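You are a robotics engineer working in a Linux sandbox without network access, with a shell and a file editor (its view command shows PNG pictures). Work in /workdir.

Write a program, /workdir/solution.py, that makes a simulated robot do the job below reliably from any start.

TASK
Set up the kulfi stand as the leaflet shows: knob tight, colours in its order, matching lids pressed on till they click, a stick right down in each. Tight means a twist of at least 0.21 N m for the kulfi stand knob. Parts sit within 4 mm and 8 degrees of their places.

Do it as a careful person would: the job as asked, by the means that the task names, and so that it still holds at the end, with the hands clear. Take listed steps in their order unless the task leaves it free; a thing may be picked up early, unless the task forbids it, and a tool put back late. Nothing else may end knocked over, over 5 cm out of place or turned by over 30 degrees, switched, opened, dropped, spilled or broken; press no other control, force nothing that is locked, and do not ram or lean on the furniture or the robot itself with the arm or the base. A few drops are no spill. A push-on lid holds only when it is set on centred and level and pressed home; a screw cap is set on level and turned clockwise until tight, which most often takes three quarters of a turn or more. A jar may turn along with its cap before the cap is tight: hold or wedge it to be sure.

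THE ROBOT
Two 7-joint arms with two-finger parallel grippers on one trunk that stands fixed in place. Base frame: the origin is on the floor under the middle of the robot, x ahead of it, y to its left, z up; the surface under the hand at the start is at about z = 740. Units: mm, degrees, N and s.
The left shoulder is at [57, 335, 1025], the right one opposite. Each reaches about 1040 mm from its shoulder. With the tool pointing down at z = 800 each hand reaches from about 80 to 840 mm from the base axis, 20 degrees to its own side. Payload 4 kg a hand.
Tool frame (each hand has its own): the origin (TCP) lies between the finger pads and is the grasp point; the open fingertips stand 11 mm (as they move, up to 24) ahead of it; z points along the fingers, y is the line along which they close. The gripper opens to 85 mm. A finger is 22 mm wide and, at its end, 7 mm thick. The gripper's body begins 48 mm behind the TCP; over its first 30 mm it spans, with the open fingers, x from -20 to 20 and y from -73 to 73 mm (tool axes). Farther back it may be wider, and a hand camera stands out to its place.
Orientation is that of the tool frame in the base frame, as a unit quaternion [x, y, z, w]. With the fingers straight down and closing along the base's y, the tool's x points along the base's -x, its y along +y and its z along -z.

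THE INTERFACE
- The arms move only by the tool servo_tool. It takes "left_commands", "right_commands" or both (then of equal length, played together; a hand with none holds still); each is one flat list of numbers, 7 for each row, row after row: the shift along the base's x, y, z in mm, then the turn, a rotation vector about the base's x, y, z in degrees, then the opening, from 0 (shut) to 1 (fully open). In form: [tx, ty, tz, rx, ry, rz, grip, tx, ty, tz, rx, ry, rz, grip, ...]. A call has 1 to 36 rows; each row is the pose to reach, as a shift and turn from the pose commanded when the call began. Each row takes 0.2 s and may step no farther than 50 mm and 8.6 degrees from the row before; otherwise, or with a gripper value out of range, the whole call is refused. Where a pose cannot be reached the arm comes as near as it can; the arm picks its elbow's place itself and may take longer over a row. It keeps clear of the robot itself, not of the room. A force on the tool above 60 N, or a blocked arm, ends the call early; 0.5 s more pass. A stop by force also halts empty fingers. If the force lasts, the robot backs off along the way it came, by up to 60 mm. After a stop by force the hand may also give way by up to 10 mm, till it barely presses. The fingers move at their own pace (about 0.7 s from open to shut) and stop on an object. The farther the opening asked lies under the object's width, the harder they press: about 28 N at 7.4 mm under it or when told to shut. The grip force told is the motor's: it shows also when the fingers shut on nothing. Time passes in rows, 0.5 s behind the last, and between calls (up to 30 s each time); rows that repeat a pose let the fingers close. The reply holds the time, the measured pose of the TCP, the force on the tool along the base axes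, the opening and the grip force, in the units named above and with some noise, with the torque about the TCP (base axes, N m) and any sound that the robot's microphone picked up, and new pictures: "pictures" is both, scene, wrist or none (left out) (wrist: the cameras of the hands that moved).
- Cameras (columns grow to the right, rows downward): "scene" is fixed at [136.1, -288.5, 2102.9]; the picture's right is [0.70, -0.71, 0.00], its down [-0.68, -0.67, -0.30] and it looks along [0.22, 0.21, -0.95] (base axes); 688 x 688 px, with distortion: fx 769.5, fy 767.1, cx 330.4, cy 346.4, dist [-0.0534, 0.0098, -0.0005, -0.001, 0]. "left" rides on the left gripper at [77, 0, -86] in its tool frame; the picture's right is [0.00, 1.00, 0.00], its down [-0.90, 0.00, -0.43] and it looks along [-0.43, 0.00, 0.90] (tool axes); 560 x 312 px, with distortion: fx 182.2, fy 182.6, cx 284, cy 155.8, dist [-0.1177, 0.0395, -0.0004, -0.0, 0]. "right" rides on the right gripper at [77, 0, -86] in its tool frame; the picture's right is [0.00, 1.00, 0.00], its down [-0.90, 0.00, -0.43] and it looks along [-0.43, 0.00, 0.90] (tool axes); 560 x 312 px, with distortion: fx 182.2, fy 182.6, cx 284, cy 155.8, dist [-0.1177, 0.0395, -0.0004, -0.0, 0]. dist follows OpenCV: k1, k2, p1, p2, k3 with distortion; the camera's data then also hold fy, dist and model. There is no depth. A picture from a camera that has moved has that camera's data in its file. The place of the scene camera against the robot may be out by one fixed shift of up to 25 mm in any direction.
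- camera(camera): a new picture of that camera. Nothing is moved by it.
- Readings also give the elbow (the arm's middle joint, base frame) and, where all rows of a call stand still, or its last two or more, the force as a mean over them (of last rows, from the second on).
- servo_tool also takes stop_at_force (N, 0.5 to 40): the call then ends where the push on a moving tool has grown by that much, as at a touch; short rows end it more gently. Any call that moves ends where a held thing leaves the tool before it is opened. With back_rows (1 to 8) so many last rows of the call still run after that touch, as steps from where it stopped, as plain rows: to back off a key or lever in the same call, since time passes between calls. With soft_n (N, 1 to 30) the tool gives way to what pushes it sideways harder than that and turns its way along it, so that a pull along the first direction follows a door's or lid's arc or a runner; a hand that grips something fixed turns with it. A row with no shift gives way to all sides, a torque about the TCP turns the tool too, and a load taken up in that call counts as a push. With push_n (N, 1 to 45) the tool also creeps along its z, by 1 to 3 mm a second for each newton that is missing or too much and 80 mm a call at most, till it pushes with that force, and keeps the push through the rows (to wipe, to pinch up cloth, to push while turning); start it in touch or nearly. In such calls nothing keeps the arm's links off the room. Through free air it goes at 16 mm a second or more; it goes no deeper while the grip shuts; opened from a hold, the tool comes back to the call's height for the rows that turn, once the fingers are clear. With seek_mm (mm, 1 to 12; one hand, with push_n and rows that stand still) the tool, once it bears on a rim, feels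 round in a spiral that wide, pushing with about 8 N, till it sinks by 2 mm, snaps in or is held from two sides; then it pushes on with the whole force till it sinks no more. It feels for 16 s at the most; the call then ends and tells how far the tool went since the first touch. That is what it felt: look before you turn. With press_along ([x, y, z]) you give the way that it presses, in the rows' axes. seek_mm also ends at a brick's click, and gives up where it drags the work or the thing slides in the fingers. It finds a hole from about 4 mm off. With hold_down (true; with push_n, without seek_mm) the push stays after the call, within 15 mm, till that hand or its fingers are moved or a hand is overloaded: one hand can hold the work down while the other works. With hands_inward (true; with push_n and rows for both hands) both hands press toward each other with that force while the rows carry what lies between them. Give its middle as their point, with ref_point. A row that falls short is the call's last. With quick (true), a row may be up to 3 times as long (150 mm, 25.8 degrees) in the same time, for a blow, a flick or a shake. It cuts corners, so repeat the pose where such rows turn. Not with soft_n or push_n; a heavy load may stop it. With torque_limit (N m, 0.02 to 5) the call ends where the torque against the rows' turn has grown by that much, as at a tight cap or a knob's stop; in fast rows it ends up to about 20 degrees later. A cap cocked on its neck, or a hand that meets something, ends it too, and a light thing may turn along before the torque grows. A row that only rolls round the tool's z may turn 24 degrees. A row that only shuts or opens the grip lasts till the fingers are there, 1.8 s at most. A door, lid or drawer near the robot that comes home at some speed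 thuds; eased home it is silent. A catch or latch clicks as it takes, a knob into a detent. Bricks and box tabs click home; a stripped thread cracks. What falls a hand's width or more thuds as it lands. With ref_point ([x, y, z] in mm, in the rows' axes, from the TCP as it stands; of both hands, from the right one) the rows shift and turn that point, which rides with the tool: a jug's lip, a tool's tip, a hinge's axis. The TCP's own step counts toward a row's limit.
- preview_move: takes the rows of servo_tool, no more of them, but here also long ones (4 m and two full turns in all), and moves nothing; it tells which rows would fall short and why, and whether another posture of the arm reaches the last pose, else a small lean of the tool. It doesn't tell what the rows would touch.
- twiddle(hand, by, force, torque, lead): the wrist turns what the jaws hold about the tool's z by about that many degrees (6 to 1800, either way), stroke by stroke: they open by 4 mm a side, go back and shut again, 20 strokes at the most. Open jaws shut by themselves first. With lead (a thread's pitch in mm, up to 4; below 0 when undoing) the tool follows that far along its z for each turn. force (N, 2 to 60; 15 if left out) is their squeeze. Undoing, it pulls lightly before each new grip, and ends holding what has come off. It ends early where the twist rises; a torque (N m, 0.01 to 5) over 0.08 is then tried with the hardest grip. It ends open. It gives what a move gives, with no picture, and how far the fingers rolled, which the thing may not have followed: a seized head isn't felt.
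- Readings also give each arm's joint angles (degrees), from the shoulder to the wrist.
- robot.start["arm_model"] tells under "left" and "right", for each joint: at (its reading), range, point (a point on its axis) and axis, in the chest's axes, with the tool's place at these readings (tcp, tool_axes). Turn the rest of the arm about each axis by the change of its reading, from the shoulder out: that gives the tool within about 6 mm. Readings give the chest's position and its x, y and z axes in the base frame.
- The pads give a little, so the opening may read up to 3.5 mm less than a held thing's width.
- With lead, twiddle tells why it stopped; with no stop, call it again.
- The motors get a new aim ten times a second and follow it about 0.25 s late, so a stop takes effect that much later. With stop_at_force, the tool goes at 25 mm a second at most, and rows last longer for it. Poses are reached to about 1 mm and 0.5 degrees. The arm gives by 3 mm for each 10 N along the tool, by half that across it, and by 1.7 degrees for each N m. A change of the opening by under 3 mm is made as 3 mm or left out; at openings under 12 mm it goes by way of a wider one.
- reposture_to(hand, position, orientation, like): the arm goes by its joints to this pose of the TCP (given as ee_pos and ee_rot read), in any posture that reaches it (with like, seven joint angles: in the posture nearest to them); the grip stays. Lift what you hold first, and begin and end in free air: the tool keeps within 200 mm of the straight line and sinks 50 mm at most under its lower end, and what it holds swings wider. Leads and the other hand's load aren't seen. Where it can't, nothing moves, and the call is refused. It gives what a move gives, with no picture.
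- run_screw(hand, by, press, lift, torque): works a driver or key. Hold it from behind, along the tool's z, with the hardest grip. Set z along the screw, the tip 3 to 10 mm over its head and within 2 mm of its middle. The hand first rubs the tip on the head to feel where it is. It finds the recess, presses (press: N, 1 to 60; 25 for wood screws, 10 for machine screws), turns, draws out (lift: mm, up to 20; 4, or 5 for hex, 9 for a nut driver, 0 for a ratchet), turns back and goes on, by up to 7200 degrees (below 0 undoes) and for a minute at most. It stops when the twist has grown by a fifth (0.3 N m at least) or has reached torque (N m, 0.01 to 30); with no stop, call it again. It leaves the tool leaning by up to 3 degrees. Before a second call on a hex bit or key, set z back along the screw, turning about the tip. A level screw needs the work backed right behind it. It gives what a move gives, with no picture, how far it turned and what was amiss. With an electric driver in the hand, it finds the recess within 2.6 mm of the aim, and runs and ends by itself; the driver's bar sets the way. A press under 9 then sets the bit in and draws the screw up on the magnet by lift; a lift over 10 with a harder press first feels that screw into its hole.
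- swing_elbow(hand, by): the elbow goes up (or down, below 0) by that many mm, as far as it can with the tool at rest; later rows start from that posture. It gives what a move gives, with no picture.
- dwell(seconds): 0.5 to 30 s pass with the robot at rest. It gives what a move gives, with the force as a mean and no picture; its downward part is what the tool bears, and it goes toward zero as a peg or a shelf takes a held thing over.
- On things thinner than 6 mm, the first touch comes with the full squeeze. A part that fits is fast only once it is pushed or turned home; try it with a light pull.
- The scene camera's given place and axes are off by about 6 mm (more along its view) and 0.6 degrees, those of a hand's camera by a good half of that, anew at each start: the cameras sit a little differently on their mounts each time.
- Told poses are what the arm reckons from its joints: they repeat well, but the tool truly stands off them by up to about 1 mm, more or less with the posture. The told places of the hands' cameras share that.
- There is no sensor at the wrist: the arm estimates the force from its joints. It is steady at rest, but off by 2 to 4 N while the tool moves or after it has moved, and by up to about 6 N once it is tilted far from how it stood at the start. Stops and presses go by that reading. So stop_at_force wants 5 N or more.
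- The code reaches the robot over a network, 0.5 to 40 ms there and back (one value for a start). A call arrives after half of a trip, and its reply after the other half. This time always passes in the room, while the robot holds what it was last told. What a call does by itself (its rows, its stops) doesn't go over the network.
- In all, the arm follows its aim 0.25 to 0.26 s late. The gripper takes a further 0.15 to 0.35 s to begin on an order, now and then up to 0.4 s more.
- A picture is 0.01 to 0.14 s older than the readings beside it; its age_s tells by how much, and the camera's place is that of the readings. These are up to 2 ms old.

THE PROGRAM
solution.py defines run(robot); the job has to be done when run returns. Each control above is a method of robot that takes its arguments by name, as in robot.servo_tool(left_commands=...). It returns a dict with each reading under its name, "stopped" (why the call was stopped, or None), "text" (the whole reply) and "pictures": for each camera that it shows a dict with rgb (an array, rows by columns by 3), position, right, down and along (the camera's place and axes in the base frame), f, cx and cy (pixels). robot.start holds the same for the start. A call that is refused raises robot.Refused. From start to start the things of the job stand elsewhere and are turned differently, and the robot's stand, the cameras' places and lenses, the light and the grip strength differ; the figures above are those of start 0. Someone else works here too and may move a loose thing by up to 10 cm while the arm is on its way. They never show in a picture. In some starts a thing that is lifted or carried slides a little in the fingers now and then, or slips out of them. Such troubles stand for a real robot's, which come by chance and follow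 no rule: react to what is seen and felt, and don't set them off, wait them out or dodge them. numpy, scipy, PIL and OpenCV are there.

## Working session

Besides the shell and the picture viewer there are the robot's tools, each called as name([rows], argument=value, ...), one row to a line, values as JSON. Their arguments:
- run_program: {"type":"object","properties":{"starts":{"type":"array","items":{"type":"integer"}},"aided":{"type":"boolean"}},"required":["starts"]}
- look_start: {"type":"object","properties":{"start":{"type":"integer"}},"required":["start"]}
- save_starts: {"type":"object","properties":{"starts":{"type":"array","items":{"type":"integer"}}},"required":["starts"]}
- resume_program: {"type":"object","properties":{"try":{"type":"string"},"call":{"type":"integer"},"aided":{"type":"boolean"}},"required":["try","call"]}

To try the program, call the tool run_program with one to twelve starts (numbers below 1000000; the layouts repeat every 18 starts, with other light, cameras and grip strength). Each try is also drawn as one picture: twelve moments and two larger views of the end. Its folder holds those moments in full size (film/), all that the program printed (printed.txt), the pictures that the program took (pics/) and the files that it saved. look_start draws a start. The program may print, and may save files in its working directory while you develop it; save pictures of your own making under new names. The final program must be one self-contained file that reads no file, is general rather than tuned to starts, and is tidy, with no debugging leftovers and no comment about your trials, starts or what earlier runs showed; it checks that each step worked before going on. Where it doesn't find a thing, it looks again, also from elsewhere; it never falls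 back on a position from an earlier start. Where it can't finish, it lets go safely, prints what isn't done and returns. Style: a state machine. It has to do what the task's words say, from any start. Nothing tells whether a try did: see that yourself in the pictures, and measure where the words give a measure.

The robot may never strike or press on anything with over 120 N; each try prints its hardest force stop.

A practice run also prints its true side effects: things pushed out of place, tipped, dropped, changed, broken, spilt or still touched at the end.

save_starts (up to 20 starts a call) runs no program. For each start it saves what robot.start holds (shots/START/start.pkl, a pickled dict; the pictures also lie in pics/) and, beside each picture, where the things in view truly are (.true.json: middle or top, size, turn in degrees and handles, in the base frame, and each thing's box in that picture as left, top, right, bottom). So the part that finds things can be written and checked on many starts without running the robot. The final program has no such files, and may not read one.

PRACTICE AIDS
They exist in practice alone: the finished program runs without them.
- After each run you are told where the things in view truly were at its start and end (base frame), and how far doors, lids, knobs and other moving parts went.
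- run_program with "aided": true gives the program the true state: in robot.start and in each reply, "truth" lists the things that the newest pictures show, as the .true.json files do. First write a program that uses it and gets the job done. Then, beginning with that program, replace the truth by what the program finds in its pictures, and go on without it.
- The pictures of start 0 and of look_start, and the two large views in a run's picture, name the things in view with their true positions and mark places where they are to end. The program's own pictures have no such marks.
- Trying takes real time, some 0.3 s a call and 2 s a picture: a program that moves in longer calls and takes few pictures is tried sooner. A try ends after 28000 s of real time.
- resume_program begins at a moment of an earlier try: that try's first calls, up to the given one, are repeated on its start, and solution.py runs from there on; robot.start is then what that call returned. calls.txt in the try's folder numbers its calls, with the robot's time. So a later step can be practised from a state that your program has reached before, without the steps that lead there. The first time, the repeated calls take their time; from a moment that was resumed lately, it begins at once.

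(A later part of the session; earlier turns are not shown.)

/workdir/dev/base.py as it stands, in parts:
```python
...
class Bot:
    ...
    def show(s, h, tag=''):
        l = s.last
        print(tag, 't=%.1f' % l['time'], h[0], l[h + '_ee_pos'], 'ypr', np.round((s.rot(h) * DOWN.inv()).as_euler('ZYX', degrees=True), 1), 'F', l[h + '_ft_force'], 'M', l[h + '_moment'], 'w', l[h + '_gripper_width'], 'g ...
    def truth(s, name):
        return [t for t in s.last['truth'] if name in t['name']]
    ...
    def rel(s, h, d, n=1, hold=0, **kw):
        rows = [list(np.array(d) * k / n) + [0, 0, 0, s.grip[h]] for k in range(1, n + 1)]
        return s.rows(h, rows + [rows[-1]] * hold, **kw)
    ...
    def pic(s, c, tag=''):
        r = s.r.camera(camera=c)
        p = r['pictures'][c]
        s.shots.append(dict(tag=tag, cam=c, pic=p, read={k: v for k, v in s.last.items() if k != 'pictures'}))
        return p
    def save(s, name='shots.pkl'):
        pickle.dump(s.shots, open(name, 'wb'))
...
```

View /workdir/v/a.png

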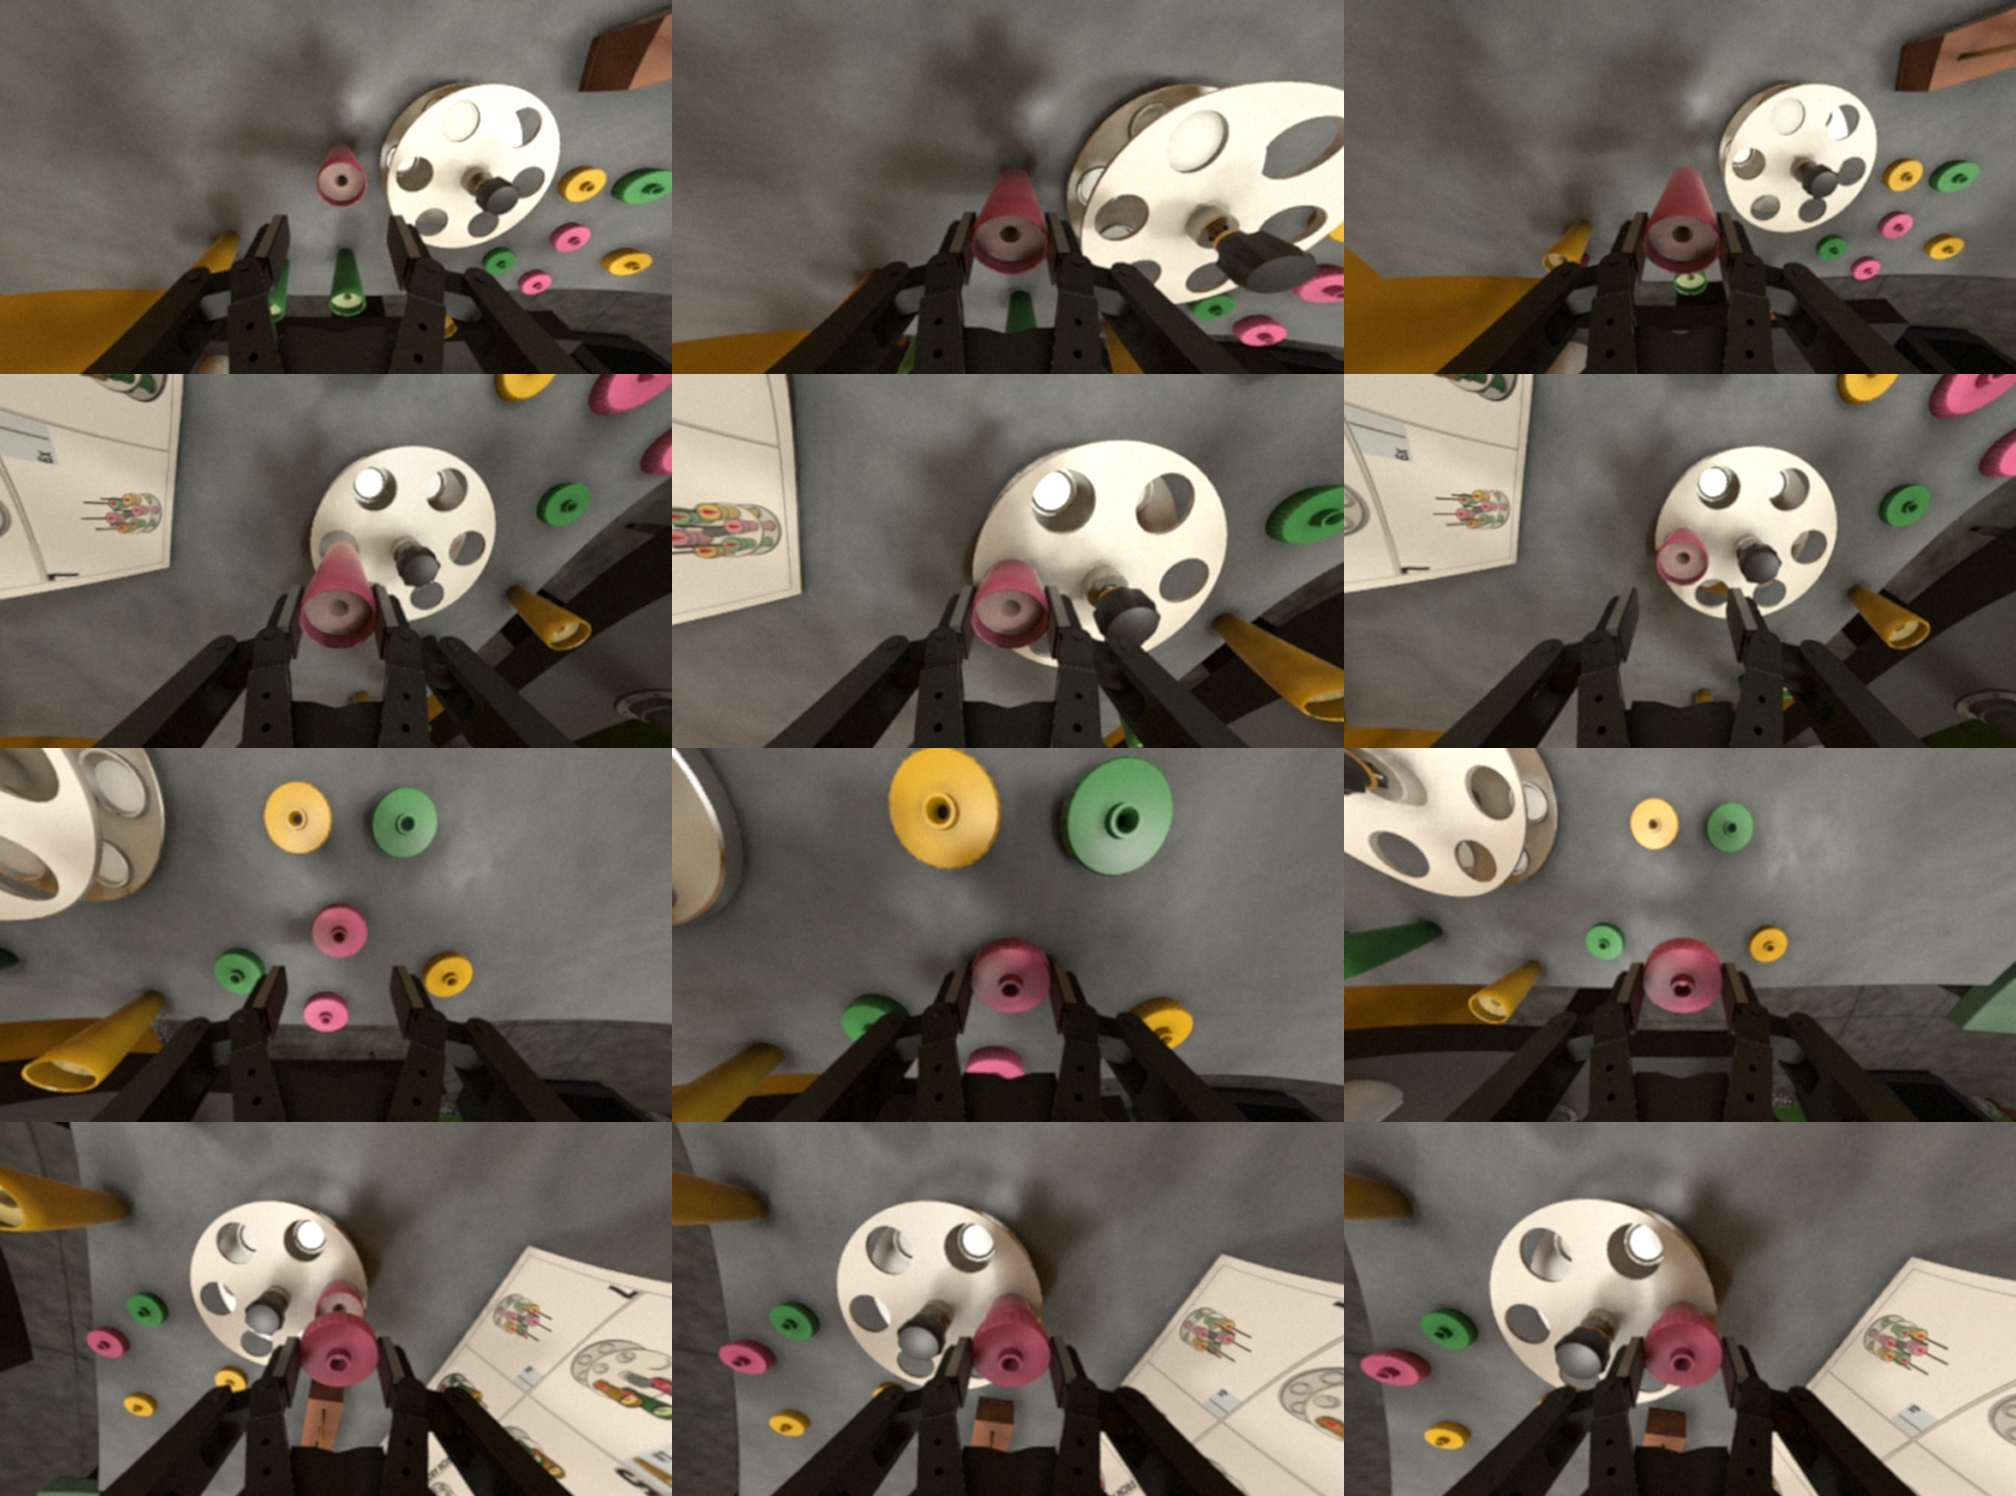

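View /workdir/v/b.png

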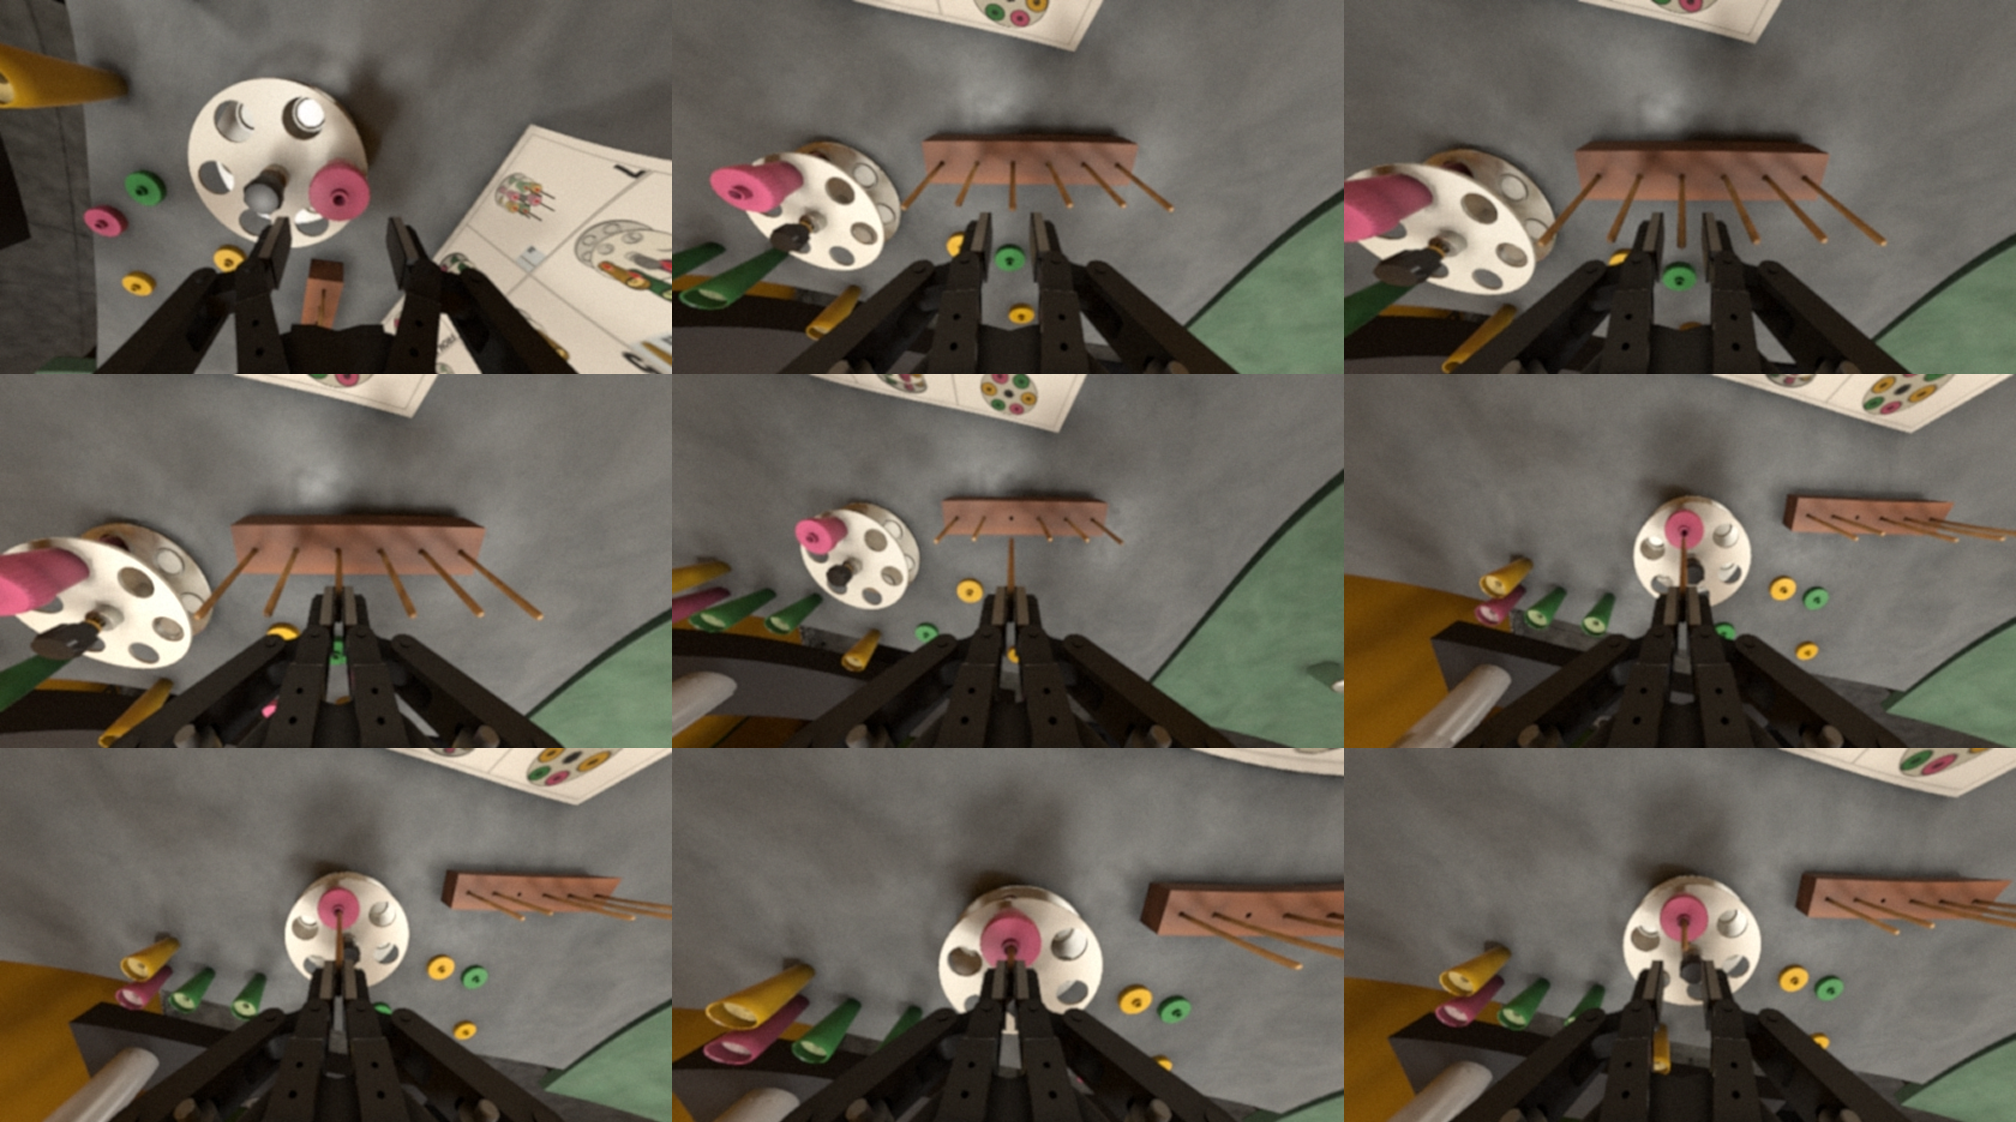

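```bash
cd /workdir/dev; grep -n "10[0-6]\.[0-9] s" ../runs/008_start6/calls.txt | tr '\n' ';'; head -3 ../runs/008_start6/calls.txt; cat > e6.py <<'EOF'
import time
def run(robot):
    b = Bot(robot); S = np.array([561.65, -73.9]); h = 'right'
    b.show(h)
    for i in range(12):
        b.rel(h, [0, 0, -2.5], n=1); b.show(h, 'press')
        if b.last[h + '_ft_force'][2] > 38: break
    b.pic(h, 'lid on')
    b.rel(h, [0, 0, 10]); b.show(h, 'unload')
    b.rel(h, [0, 0, 10]); b.show(h, 'unload')
    b.rel(h, [0, 0, 10]); b.show(h, 'unload')
    b.rel(h, [0, 0, 20]); b.show(h, 'lift'); print(b.truth('mould')); b.pic(h)
    b.save()
EOF
cat base.py e6.py > ../solution.py
```

```text
81:81 100.2 s servo_tool;82:82 101.1 s servo_tool;83:83 101.8 s servo_tool;84:84 102.5 s servo_tool;85:85 103.2 s servo_tool;86:86 104.0 s servo_tool;87:87 104.7 s servo_tool;88:88 104.7 s camera;89:89 105.5 s servo_tool;1 7.8 s reposture_to
2 15.6 s reposture_to
3 18.3 s servo_tool
```

resume_program(try="008_start6", call=85, aided=true)

```text
start 6: the program ran to its end; ended at 115 s after 18 calls; force stops 0; side effects: ku lid is still touched; picture: runs/009_start6/film.png
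truly, at the start (base frame, mm): kulfi stand middle [563.0, -75.0, 780.0], turned -94.0 degrees; holed kulfi plate middle [613.0, 225.0, 748.0], turned -136.0 degrees; filled kulfi mould middle [355.0, -76.0, 782.0], turned -96.0 degrees; kulfi stick middle [675.0, -220.0, 813.0], turned -74.0 degrees; filled kulfi mould middle [398.0, 149.0, 782.0], turned 69.0 degrees; kulfi stick middle [688.0, -258.0, 813.0], turned -74.0 degrees; filled kulfi mould middle [378.0, 235.0, 782.0], turned -11.0 degrees; kulfi stick middle [697.0, -297.0, 813.0], turned -74.0 degrees; filled kulfi mould middle [444.0, 217.0, 782.0], turned -90.0 degrees; kulfi stick middle [709.0, -335.0, 813.0], turned -74.0 degrees; filled kulfi mould middle [415.0, 51.0, 782.0], turned -109.0 degrees; kulfi stick middle [720.0, -374.0, 813.0], turned -74.0 degrees; filled kulfi mould middle [569.0, 59.0, 782.0], turned -89.0 degrees; kulfi stick middle [729.0, -412.0, 813.0], turned -74.0 degrees; kulfi stand knob middle [420.0, -93.0, 753.0], turned -143.0 degrees; kulfi mould lid middle [398.0, -400.0, 749.0], turned 105.0 degrees
truly, at the end (base frame, mm): kulfi stand middle [563.0, -74.0, 780.0], turned -94.0 degrees; holed kulfi plate middle [562.0, -74.0, 800.0], turned -152.0 degrees; filled kulfi mould middle [355.0, -76.0, 782.0], turned -96.0 degrees; kulfi stick middle [675.0, -220.0, 813.0], turned -74.0 degrees; filled kulfi mould middle [398.0, 149.0, 782.0], turned 69.0 degrees; kulfi stick middle [688.0, -258.0, 813.0], turned -74.0 degrees; filled kulfi mould middle [378.0, 235.0, 782.0], turned -11.0 degrees; kulfi stick middle [697.0, -297.0, 813.0], turned -74.0 degrees; filled kulfi mould middle [444.0, 217.0, 782.0], turned -90.0 degrees; kulfi stick middle [709.0,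 -335.0, 813.0], turned -74.0 degrees; filled kulfi mould middle [415.0, 51.0, 782.0], turned -109.0 degrees; kulfi stick middle [720.0, -374.0, 813.0], turned -74.0 degrees; filled kulfi mould middle [617.0, -46.0, 820.0], turned -148.0 degrees; kulfi stick middle [729.0, -412.0, 813.0], turned -74.0 degrees; kulfi stand knob middle [563.0, -74.0, 828.0], turned -142.0 degrees; kulfi mould lid middle [398.0, -400.0, 749.0], turned 105.0 degrees
, 846.3] ypr [116.1   0.   -0.8] F [-3.3, -2.0, 19.7] M [-0.06, 0.28, -0.01] w 48.8 gf 28.7 stop None {}
press t=107.9 r [619.4, -45.6, 844.9] ypr [115.9  -0.   -0.7] F [-2.5, -1.7, 20.2] M [-0.1, 0.54, 0.02] w 48.8 gf 28.6 stop None {}
press t=108.6 r [619.5, -45.2, 841.1] ypr [115.8   0.   -0.8] F [-2.5, -1.3, 18.9] M [-0.2, 0.46, 0.25] w 48.4 gf 27.8 stop None {}
press t=109.3 r [619.5, -46.1, 837.9] ypr [115.8   0.   -0.8] F [-3.6, -2.2, 18.9] M [-0.09, 0.12, 0.08] w 48.0 gf 26.2 stop None {}
press t=110.1 r [619.4, -46.0, 836.9] ypr [115.9  -0.   -0.7] F [-5.2, -2.9, 21.0] M [-0.18, 0.21, 0.15] w 48.0 gf 25.8 stop None {}
press t=110.8 r [619.4, -45.9, 836.1] ypr [115.8  -0.   -0.5] F [-6.2, -3.3, 24.4] M [-0.3, 0.25, 0.13] w 47.6 gf 25.1 stop None {}
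press t=111.5 r [619.5, -45.8, 835.9] ypr [115.9  -0.   -0.7] F [-7.1, -3.9, 26.9] M [-0.29, 0.21, 0.15] w 47.6 gf 25.3 stop None {}
unload t=112.3 r [619.4, -46.0, 836.0] ypr [ 1.159e+02 -1.000e-01 -8.000e-01] F [-1.9, -0.5, 13.9] M [-0.15, 0.01, 0.19] w 47.6 gf 25.1 stop None {}
unload t=113.8 r [618.1, -46.4, 836.4] ypr [116.   -0.   -0.3] F [0.7, 0.6, 1.8] M [-0.06, 0.23, 0.01] w 47.6 gf 25.3 stop None {}
unload t=114.5 r [617.2, -46.3, 845.1] ypr [ 1.16e+02 -1.00e-01 -2.00e-01] F [0.5, 0.8, -1.6] M [-0.14, 0.3, -0.09] w 47.6 gf 24.9 stop None {}
lift t=115.2 r [617.3, -45.8, 866.1] ypr [ 1.16e+02 -1.00e-01 -2.00e-01] F [0.1, 0.9, -1.4] M [0.04, 0.18, 0.03] w 47.6 gf 25.1 stop None {}
[{'name': 'filled kulfi mould', 'centre': [355.0, -76.0, 782.0], 'size': [42.0, 42.0, 85.0], 'yaw': -96.0, 'tilt': 0, 'foot_top_z': [740.0, 825.0]}, {'name': 'filled kulfi mould', 'centre': [398.0, 149.0, 782.0], 'size': [42.0, 42.0, 85.0], 'yaw': 69.0, 'tilt': 0, 'foot_top_z': [740.0, 825.0]}, {'name': 'filled kulfi mould', 'centre': [378.0, 235.0, 782.0], 'size': [42.0, 42.0, 85.0], 'yaw': -11.0, 'tilt': 0, 'foot_top_z': [740.0, 825.0]}, {'name': 'filled kulfi mould', 'centre': [444.0, 217.0, 782.0], 'size': [42.0, 42.0, 85.0], 'yaw': -90.0, 'tilt': 0, 'foot_top_z': [740.0, 825.0]}, {'name': 'filled kulfi mould', 'centre': [415.0, 51.0, 782.0], 'size': [42.0, 42.0, 85.0], 'yaw': -109.0, 'tilt': 0, 'foot_top_z': [740.0, 825.0]}, {'name': 'filled kulfi mould', 'centre': [617.0, -46.0, 820.0], 'size': [42.0, 42.0, 85.0], 'yaw': -148.0, 'tilt': 1, 'foot_top_z': [778.0, 863.0]}, {'name': 'kulfi mould lid', 'centre': [398.0, -400.0, 749.0], 'size': [49.0, 49.0, 18.0], 'yaw': 105.0, 'tilt': 0, 'foot_top_z': [740.0, 758.0]}]
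```

```bash
cd /workdir; cut -c1-200 runs/009_start6/printed.txt
```

```text
 t=102.8 r [618.0, -46.5, 848.5] ypr [116.1   0.   -0.4] F [-1.4, 0.6, 3.2] M [-0.23, 0.04, -0.13] w 48.8 gf 28.5 stop None {}
press t=103.5 r [618.1, -46.4, 848.4] ypr [116.1   0.   -0.4] F [-2.5, 0.0, 7.3] M [-0.26, 0.1, -0.12] w 48.8 gf 29.4 stop None {}
press t=104.3 r [618.4, -46.2, 848.2] ypr [116.1   0.   -0.4] F [-2.7, -0.4, 9.9] M [-0.27, 0.15, -0.11] w 48.8 gf 29.1 stop None {}
press t=105.0 r [618.5, -45.9, 847.9] ypr [116.1   0.   -0.6] F [-3.0, -0.1, 12.8] M [-0.2, 0.09, 0.03] w 48.8 gf 28.1 stop None {}
press t=105.7 r [618.9, -45.8, 847.8] ypr [ 1.161e+02  1.000e-01 -7.000e-01] F [-2.8, -0.3, 15.1] M [-0.27, 0.23, 0.03] w 48.8 gf 28.4 stop None {}
press t=106.4 r [619.0, -45.3, 846.7] ypr [ 1.16e+02  1.00e-01 -7.00e-01] F [-3.3, -1.7, 17.1] M [-0.15, 0.21, 0.03] w 48.8 gf 28.6 stop None {'heard': 'snap'}
press t=107.2 r [619.5, -45.3, 846.3] ypr [116.1   0.   -0.8] F [-3.3, -2.0, 19.7] M [-0.06, 0.28, -0.01] w 48.8 gf 28.7 stop None {}
press t=107.9 r [619.4, -45.6, 844.9] ypr [115.9  -0.   -0.7] F [-2.5, -1.7, 20.2] M [-0.1, 0.54, 0.02] w 48.8 gf 28.6 stop None {}
press t=108.6 r [619.5, -45.2, 841.1] ypr [115.8   0.   -0.8] F [-2.5, -1.3, 18.9] M [-0.2, 0.46, 0.25] w 48.4 gf 27.8 stop None {}
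press t=109.3 r [619.5, -46.1, 837.9] ypr [115.8   0.   -0.8] F [-3.6, -2.2, 18.9] M [-0.09, 0.12, 0.08] w 48.0 gf 26.2 stop None {}
press t=110.1 r [619.4, -46.0, 836.9] ypr [115.9  -0.   -0.7] F [-5.2, -2.9, 21.0] M [-0.18, 0.21, 0.15] w 48.0 gf 25.8 stop None {}
press t=110.8 r [619.4, -45.9, 836.1] ypr [115.8  -0.   -0.5] F [-6.2, -3.3, 24.4] M [-0.3, 0.25, 0.13] w 47.6 gf 25.1 stop None {}
press t=111.5 r [619.5, -45.8, 835.9] ypr [115.9  -0.   -0.7] F [-7.1, -3.9, 26.9] M [-0.29, 0.21, 0.15] w 47.6 gf 25.3 stop None {}
unload t=112.3 r [619.4, -46.0, 836.0] ypr [ 1.159e+02 -1.000e-01 -8.000e-01] F [-1.9, -0.5, 13.9] M [-0.15, 0.01, 0.19] w 47.6 gf 25.1 stop None {}
unload t=113.8 r [618.1, -46.4, 836.4] ypr [116.   -0.   -0.3] F [0.7, 0.6, 1.8] M [-0.06, 0.23, 0.01] w 47.6 gf 25.3 stop None {}
unload t=114.5 r [617.2, -46.3, 845.1] ypr [ 1.16e+02 -1.00e-01 -2.00e-01] F [0.5, 0.8, -1.6] M [-0.14, 0.3, -0.09] w 47.6 gf 24.9 stop None {}
lift t=115.2 r [617.3, -45.8, 866.1] ypr [ 1.16e+02 -1.00e-01 -2.00e-01] F [0.1, 0.9, -1.4] M [0.04, 0.18, 0.03] w 47.6 gf 25.1 stop None {}
[{'name': 'filled kulfi mould', 'centre': [355.0, -76.0, 782.0], 'size': [42.0, 42.0, 85.0], 'yaw': -96.0, 'tilt': 0, 'foot_top_z': [740.0, 825.0]}, {'name': 'filled kulfi mould', 'centre': [398.0, 14
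```

```bash
cd /workdir; ls; ls dev runs shots | head -80; cat dev/base.py; cat dev/vis0.py
```

```text
dev
pics
runs
shots
solution.py
start0
v
dev:
base.py
cal1.py
e1.py
e2.py
e3.py
e4.py
e5.py
e6.py
fixL6.npy
fixR6.npy
m1.py
m2.py
mont.py
vis0.py

runs:
002_start6
003_start6
004_start6
005_start6
006_start6
007_start6
008_start6
009_start6

shots:
0
1
10
11
12
13
14
15
16
17
2
3
4
5
6
7
8
9
import math, pickle
import numpy as np, cv2
from scipy.spatial.transform import Rotation as Rot

def att(heading=0.0, lean=0.0):
    return Rot.from_euler('z', heading, degrees=True) * Rot.from_euler('y', -lean, degrees=True) * Rot.from_quat([1, 0, 0, 0])
DOWN = att()
class Bot:
    def __init__(s, robot):
        s.r = robot; s.last = robot.start; s.n = 0
        s.grip = {h: min(1.0, robot.start[h + '_gripper_width'] / 85.0) if robot.start[h + '_gripper_force'] < 5 else 0.0 for h in ('left', 'right')}
        s.shots = []
    def pos(s, h): return np.array(s.last[h + '_ee_pos'], float)
    def rot(s, h): return Rot.from_quat(s.last[h + '_ee_rot'])
    def show(s, h, tag=''):
        l = s.last
        print(tag, 't=%.1f' % l['time'], h[0], l[h + '_ee_pos'], 'ypr', np.round((s.rot(h) * DOWN.inv()).as_euler('ZYX', degrees=True), 1), 'F', l[h + '_ft_force'], 'M', l[h + '_moment'], 'w', l[h + '_gripper_width'], 'gf', l[h + '_gripper_force'], 'stop', l['stopped'], {k: v for k, v in l.items() if not k.startswith(('left_', 'right_', 'chest', 'pictures', 'text', 'time', 'stopped', 'truth', 'arm_model')) and 'joints allow' not in k})
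    def truth(s, name):
        return [t for t in s.last['truth'] if name in t['name']]
    def rows(s, h, rows, **kw):
        s.last = s.r.servo_tool(**{h + '_commands': [float(v) for r in rows for v in r]}, **kw)
        s.grip[h] = rows[-1][6]
        return s.last
    def go(s, h, p=None, R=None, g=None, step=40.0, turn=8.0, hold=0, **kw):
        for _ in range(4):
            d = np.zeros(3) if p is None else np.array(p, float) - s.pos(h)
            rv = np.zeros(3) if R is None else (R * s.rot(h).inv()).as_rotvec(degrees=True)
            g = s.grip[h] if g is None else g
            n = max(1, math.ceil(np.linalg.norm(d) / step), math.ceil(np.linalg.norm(rv) / turn))
            rows = [list(d * k / n) + list(rv * k / n) + [g] for k in range(1, n + 1)]
            rows += [rows[-1]] * hold
            s.rows(h, rows[:36], **kw)
            if len(rows) <= 36 or s.last['stopped']: break
        return s.last
    def rel(s, h, d, n=1, hold=0, **kw):
        rows = [list(np.array(d) * k / n) + [0, 0, 0, s.grip[h]] for k in range(1, n + 1)]
        return s.rows(h, rows + [rows[-1]] * hold, **kw)
    def setgrip(s, h, w):
        return s.rows(h, [[0] * 6 + [min(1, w / 85.0)]])
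    def pic(s, c, tag=''):
        r = s.r.camera(camera=c)
        p = r['pictures'][c]
        s.shots.append(dict(tag=tag, cam=c, pic=p, read={k: v for k, v in s.last.items() if k != 'pictures'}))
        return p
    def save(s, name='shots.pkl'):
        pickle.dump(s.shots, open(name, 'wb'))
    def home(s, h):
        sg = 1 if h == 'left' else -1
        s.last = s.r.reposture_to(hand=h, position=[380, sg * 520, 1020], orientation=list(att(sg * 30).as_quat()), like=[-sg * 30, 20, 0, 95, 0, 70, 0])
        s.show(h, 'home'); print(s.last[h + '_joint angles'])
    def hl(s, h):
        y, p, _ = (s.rot(h) * DOWN.inv()).as_euler('ZYX', degrees=True)
        return y, -p
    def to(s, h, p, hd=None, lean=0, g=None, fine=False, **kw):
        y, l = s.hl(h)
        hd = y if hd is None else hd
        if abs(hd - y) > 150:
            s.go(h, (s.pos(h) + p) / 2, att((y + hd) / 2, (l + lean) / 2), g)
        s.go(h, p, att(hd, lean), g, **kw)
        for _ in range(3 if fine else 0):
            if np.linalg.norm(s.pos(h) - p) < .3 and (s.rot(h) * att(hd, lean).inv()).magnitude() < .004: break
            s.go(h, p, att(hd, lean), g)
import numpy as np, cv2, pickle
from scipy.spatial.transform import Rotation as Rot
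from scipy.optimize import least_squares
from scipy.ndimage import map_coordinates, gaussian_filter

class View:
    def __init__(s, pic, fix=None):
        s.pic = pic; s.rgb = pic['rgb']
        R = np.column_stack([pic['right'], pic['down'], pic['along']])
        u, _, vt = np.linalg.svd(R); s.R0 = u @ vt; s.C0 = np.array(pic['position'], float)
        s.K = np.array([[pic['f'], 0, pic['cx']], [0, pic['fy'], pic['cy']], [0, 0, 1.]]); s.D = np.array(pic['dist'], float)
        s.set(np.zeros(6) if fix is None else fix)
        s.g = s.rgb.astype(np.float32)
    def set(s, fix):
        s.C = s.C0 + s.R0 @ fix[:3]; s.R = s.R0 @ Rot.from_rotvec(fix[3:], degrees=True).as_matrix()
    def px(s, P):
        q = (np.asarray(P, float) - s.C) @ s.R
        x = q[..., 0] / q[..., 2]; y = q[..., 1] / q[..., 2]; r2 = x * x + y * y
        k1, k2, p1, p2, k3 = s.D
        f = 1 + r2 * (k1 + r2 * (k2 + r2 * k3))
        return np.stack([s.K[0, 0] * (x * f + 2 * p1 * x * y + p2 * (r2 + 2 * x * x)) + s.K[0, 2], s.K[1, 1] * (y * f + p1 * (r2 + 2 * y * y) + 2 * p2 * x * y) + s.K[1, 2]], -1)
    def norm(s, uv):
        return cv2.undistortPointsIter(np.asarray(uv, float).reshape(-1, 1, 2), s.K, s.D, None, None, (3, 40, 1e-9)).reshape(-1, 2)
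    def rays(s, uv):
        n = s.norm(uv); return np.c_[n, np.ones(len(n))] @ s.R.T
    def plane(s, uv, z):
        d = s.rays(uv); return s.C + d * ((z - s.C[2]) / d[:, 2])[:, None]
    def ground(s, c, z, half, res):
        t = np.arange(-half, half + res / 2, res)
        X, Y = np.meshgrid(c[0] - t, c[1] - t, indexing='ij')
        uv = s.px(np.stack([X, Y, np.full_like(X, z)], -1)).astype(np.float32)
        return cv2.remap(s.rgb, uv[..., 0], uv[..., 1], cv2.INTER_CUBIC)
    def vert(s, c, half, z0, z1, res):
        d = np.array(c[:2]) - s.C[:2]; d /= np.linalg.norm(d); n = np.array([d[1], -d[0]])
        Z, T = np.meshgrid(np.arange(z1, z0, -res), np.arange(-half, half, res), indexing='ij')
        uv = s.px(np.stack([c[0] + T * n[0], c[1] + T * n[1], Z], -1)).astype(np.float32)
        return cv2.remap(s.rgb, uv[..., 0], uv[..., 1], cv2.INTER_CUBIC)
    def edges(s, c, r, reach=4., n=60, pol=0):
        a = np.arange(n) * 2 * np.pi / n
        e = np.c_[np.cos(a), np.sin(a), 0 * a]; t = np.c_[-np.sin(a), np.cos(a), 0 * a]
        p = s.px(c + r * e); tt = s.px(c + r * e + .01 * t) - p; oo = s.px(c + (r + .01) * e) - p
        nn = np.c_[tt[:, 1], -tt[:, 0]]; nn /= np.linalg.norm(nn, axis=1)[:, None]; nn *= np.sign((nn * oo).sum(1))[:, None]
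        k = np.arange(-reach - 1, reach + 1.01, .25)
        q = p[:, None] + k[None, :, None] * nn[:, None]
        prof = np.stack([map_coordinates(s.g[..., i], [q[..., 1], q[..., 0]], order=3, mode='nearest') for i in range(3)], -1)
        d = prof[:, 8:] - prof[:, :-8]; k = k[4:-4]
        m = np.linalg.norm(d, axis=2) if pol == 0 else pol * d.sum(2) / 1.7
        j = m.argmax(1); ok = (j > 0) & (j < len(k) - 1) & (m.max(1) > 20) & (p[:, 0] > 5) & (p[:, 0] < s.rgb.shape[1] - 5) & (p[:, 1] > 5) & (p[:, 1] < s.rgb.shape[0] - 5)
        j = np.clip(j, 1, len(k) - 2); i = np.arange(n)
        off = k[j] + .25 * .5 * (m[i, j - 1] - m[i, j + 1]) / (m[i, j - 1] - 2 * m[i, j] + m[i, j + 1] - 1e-9)
        return (p + off[:, None] * nn)[ok]
```

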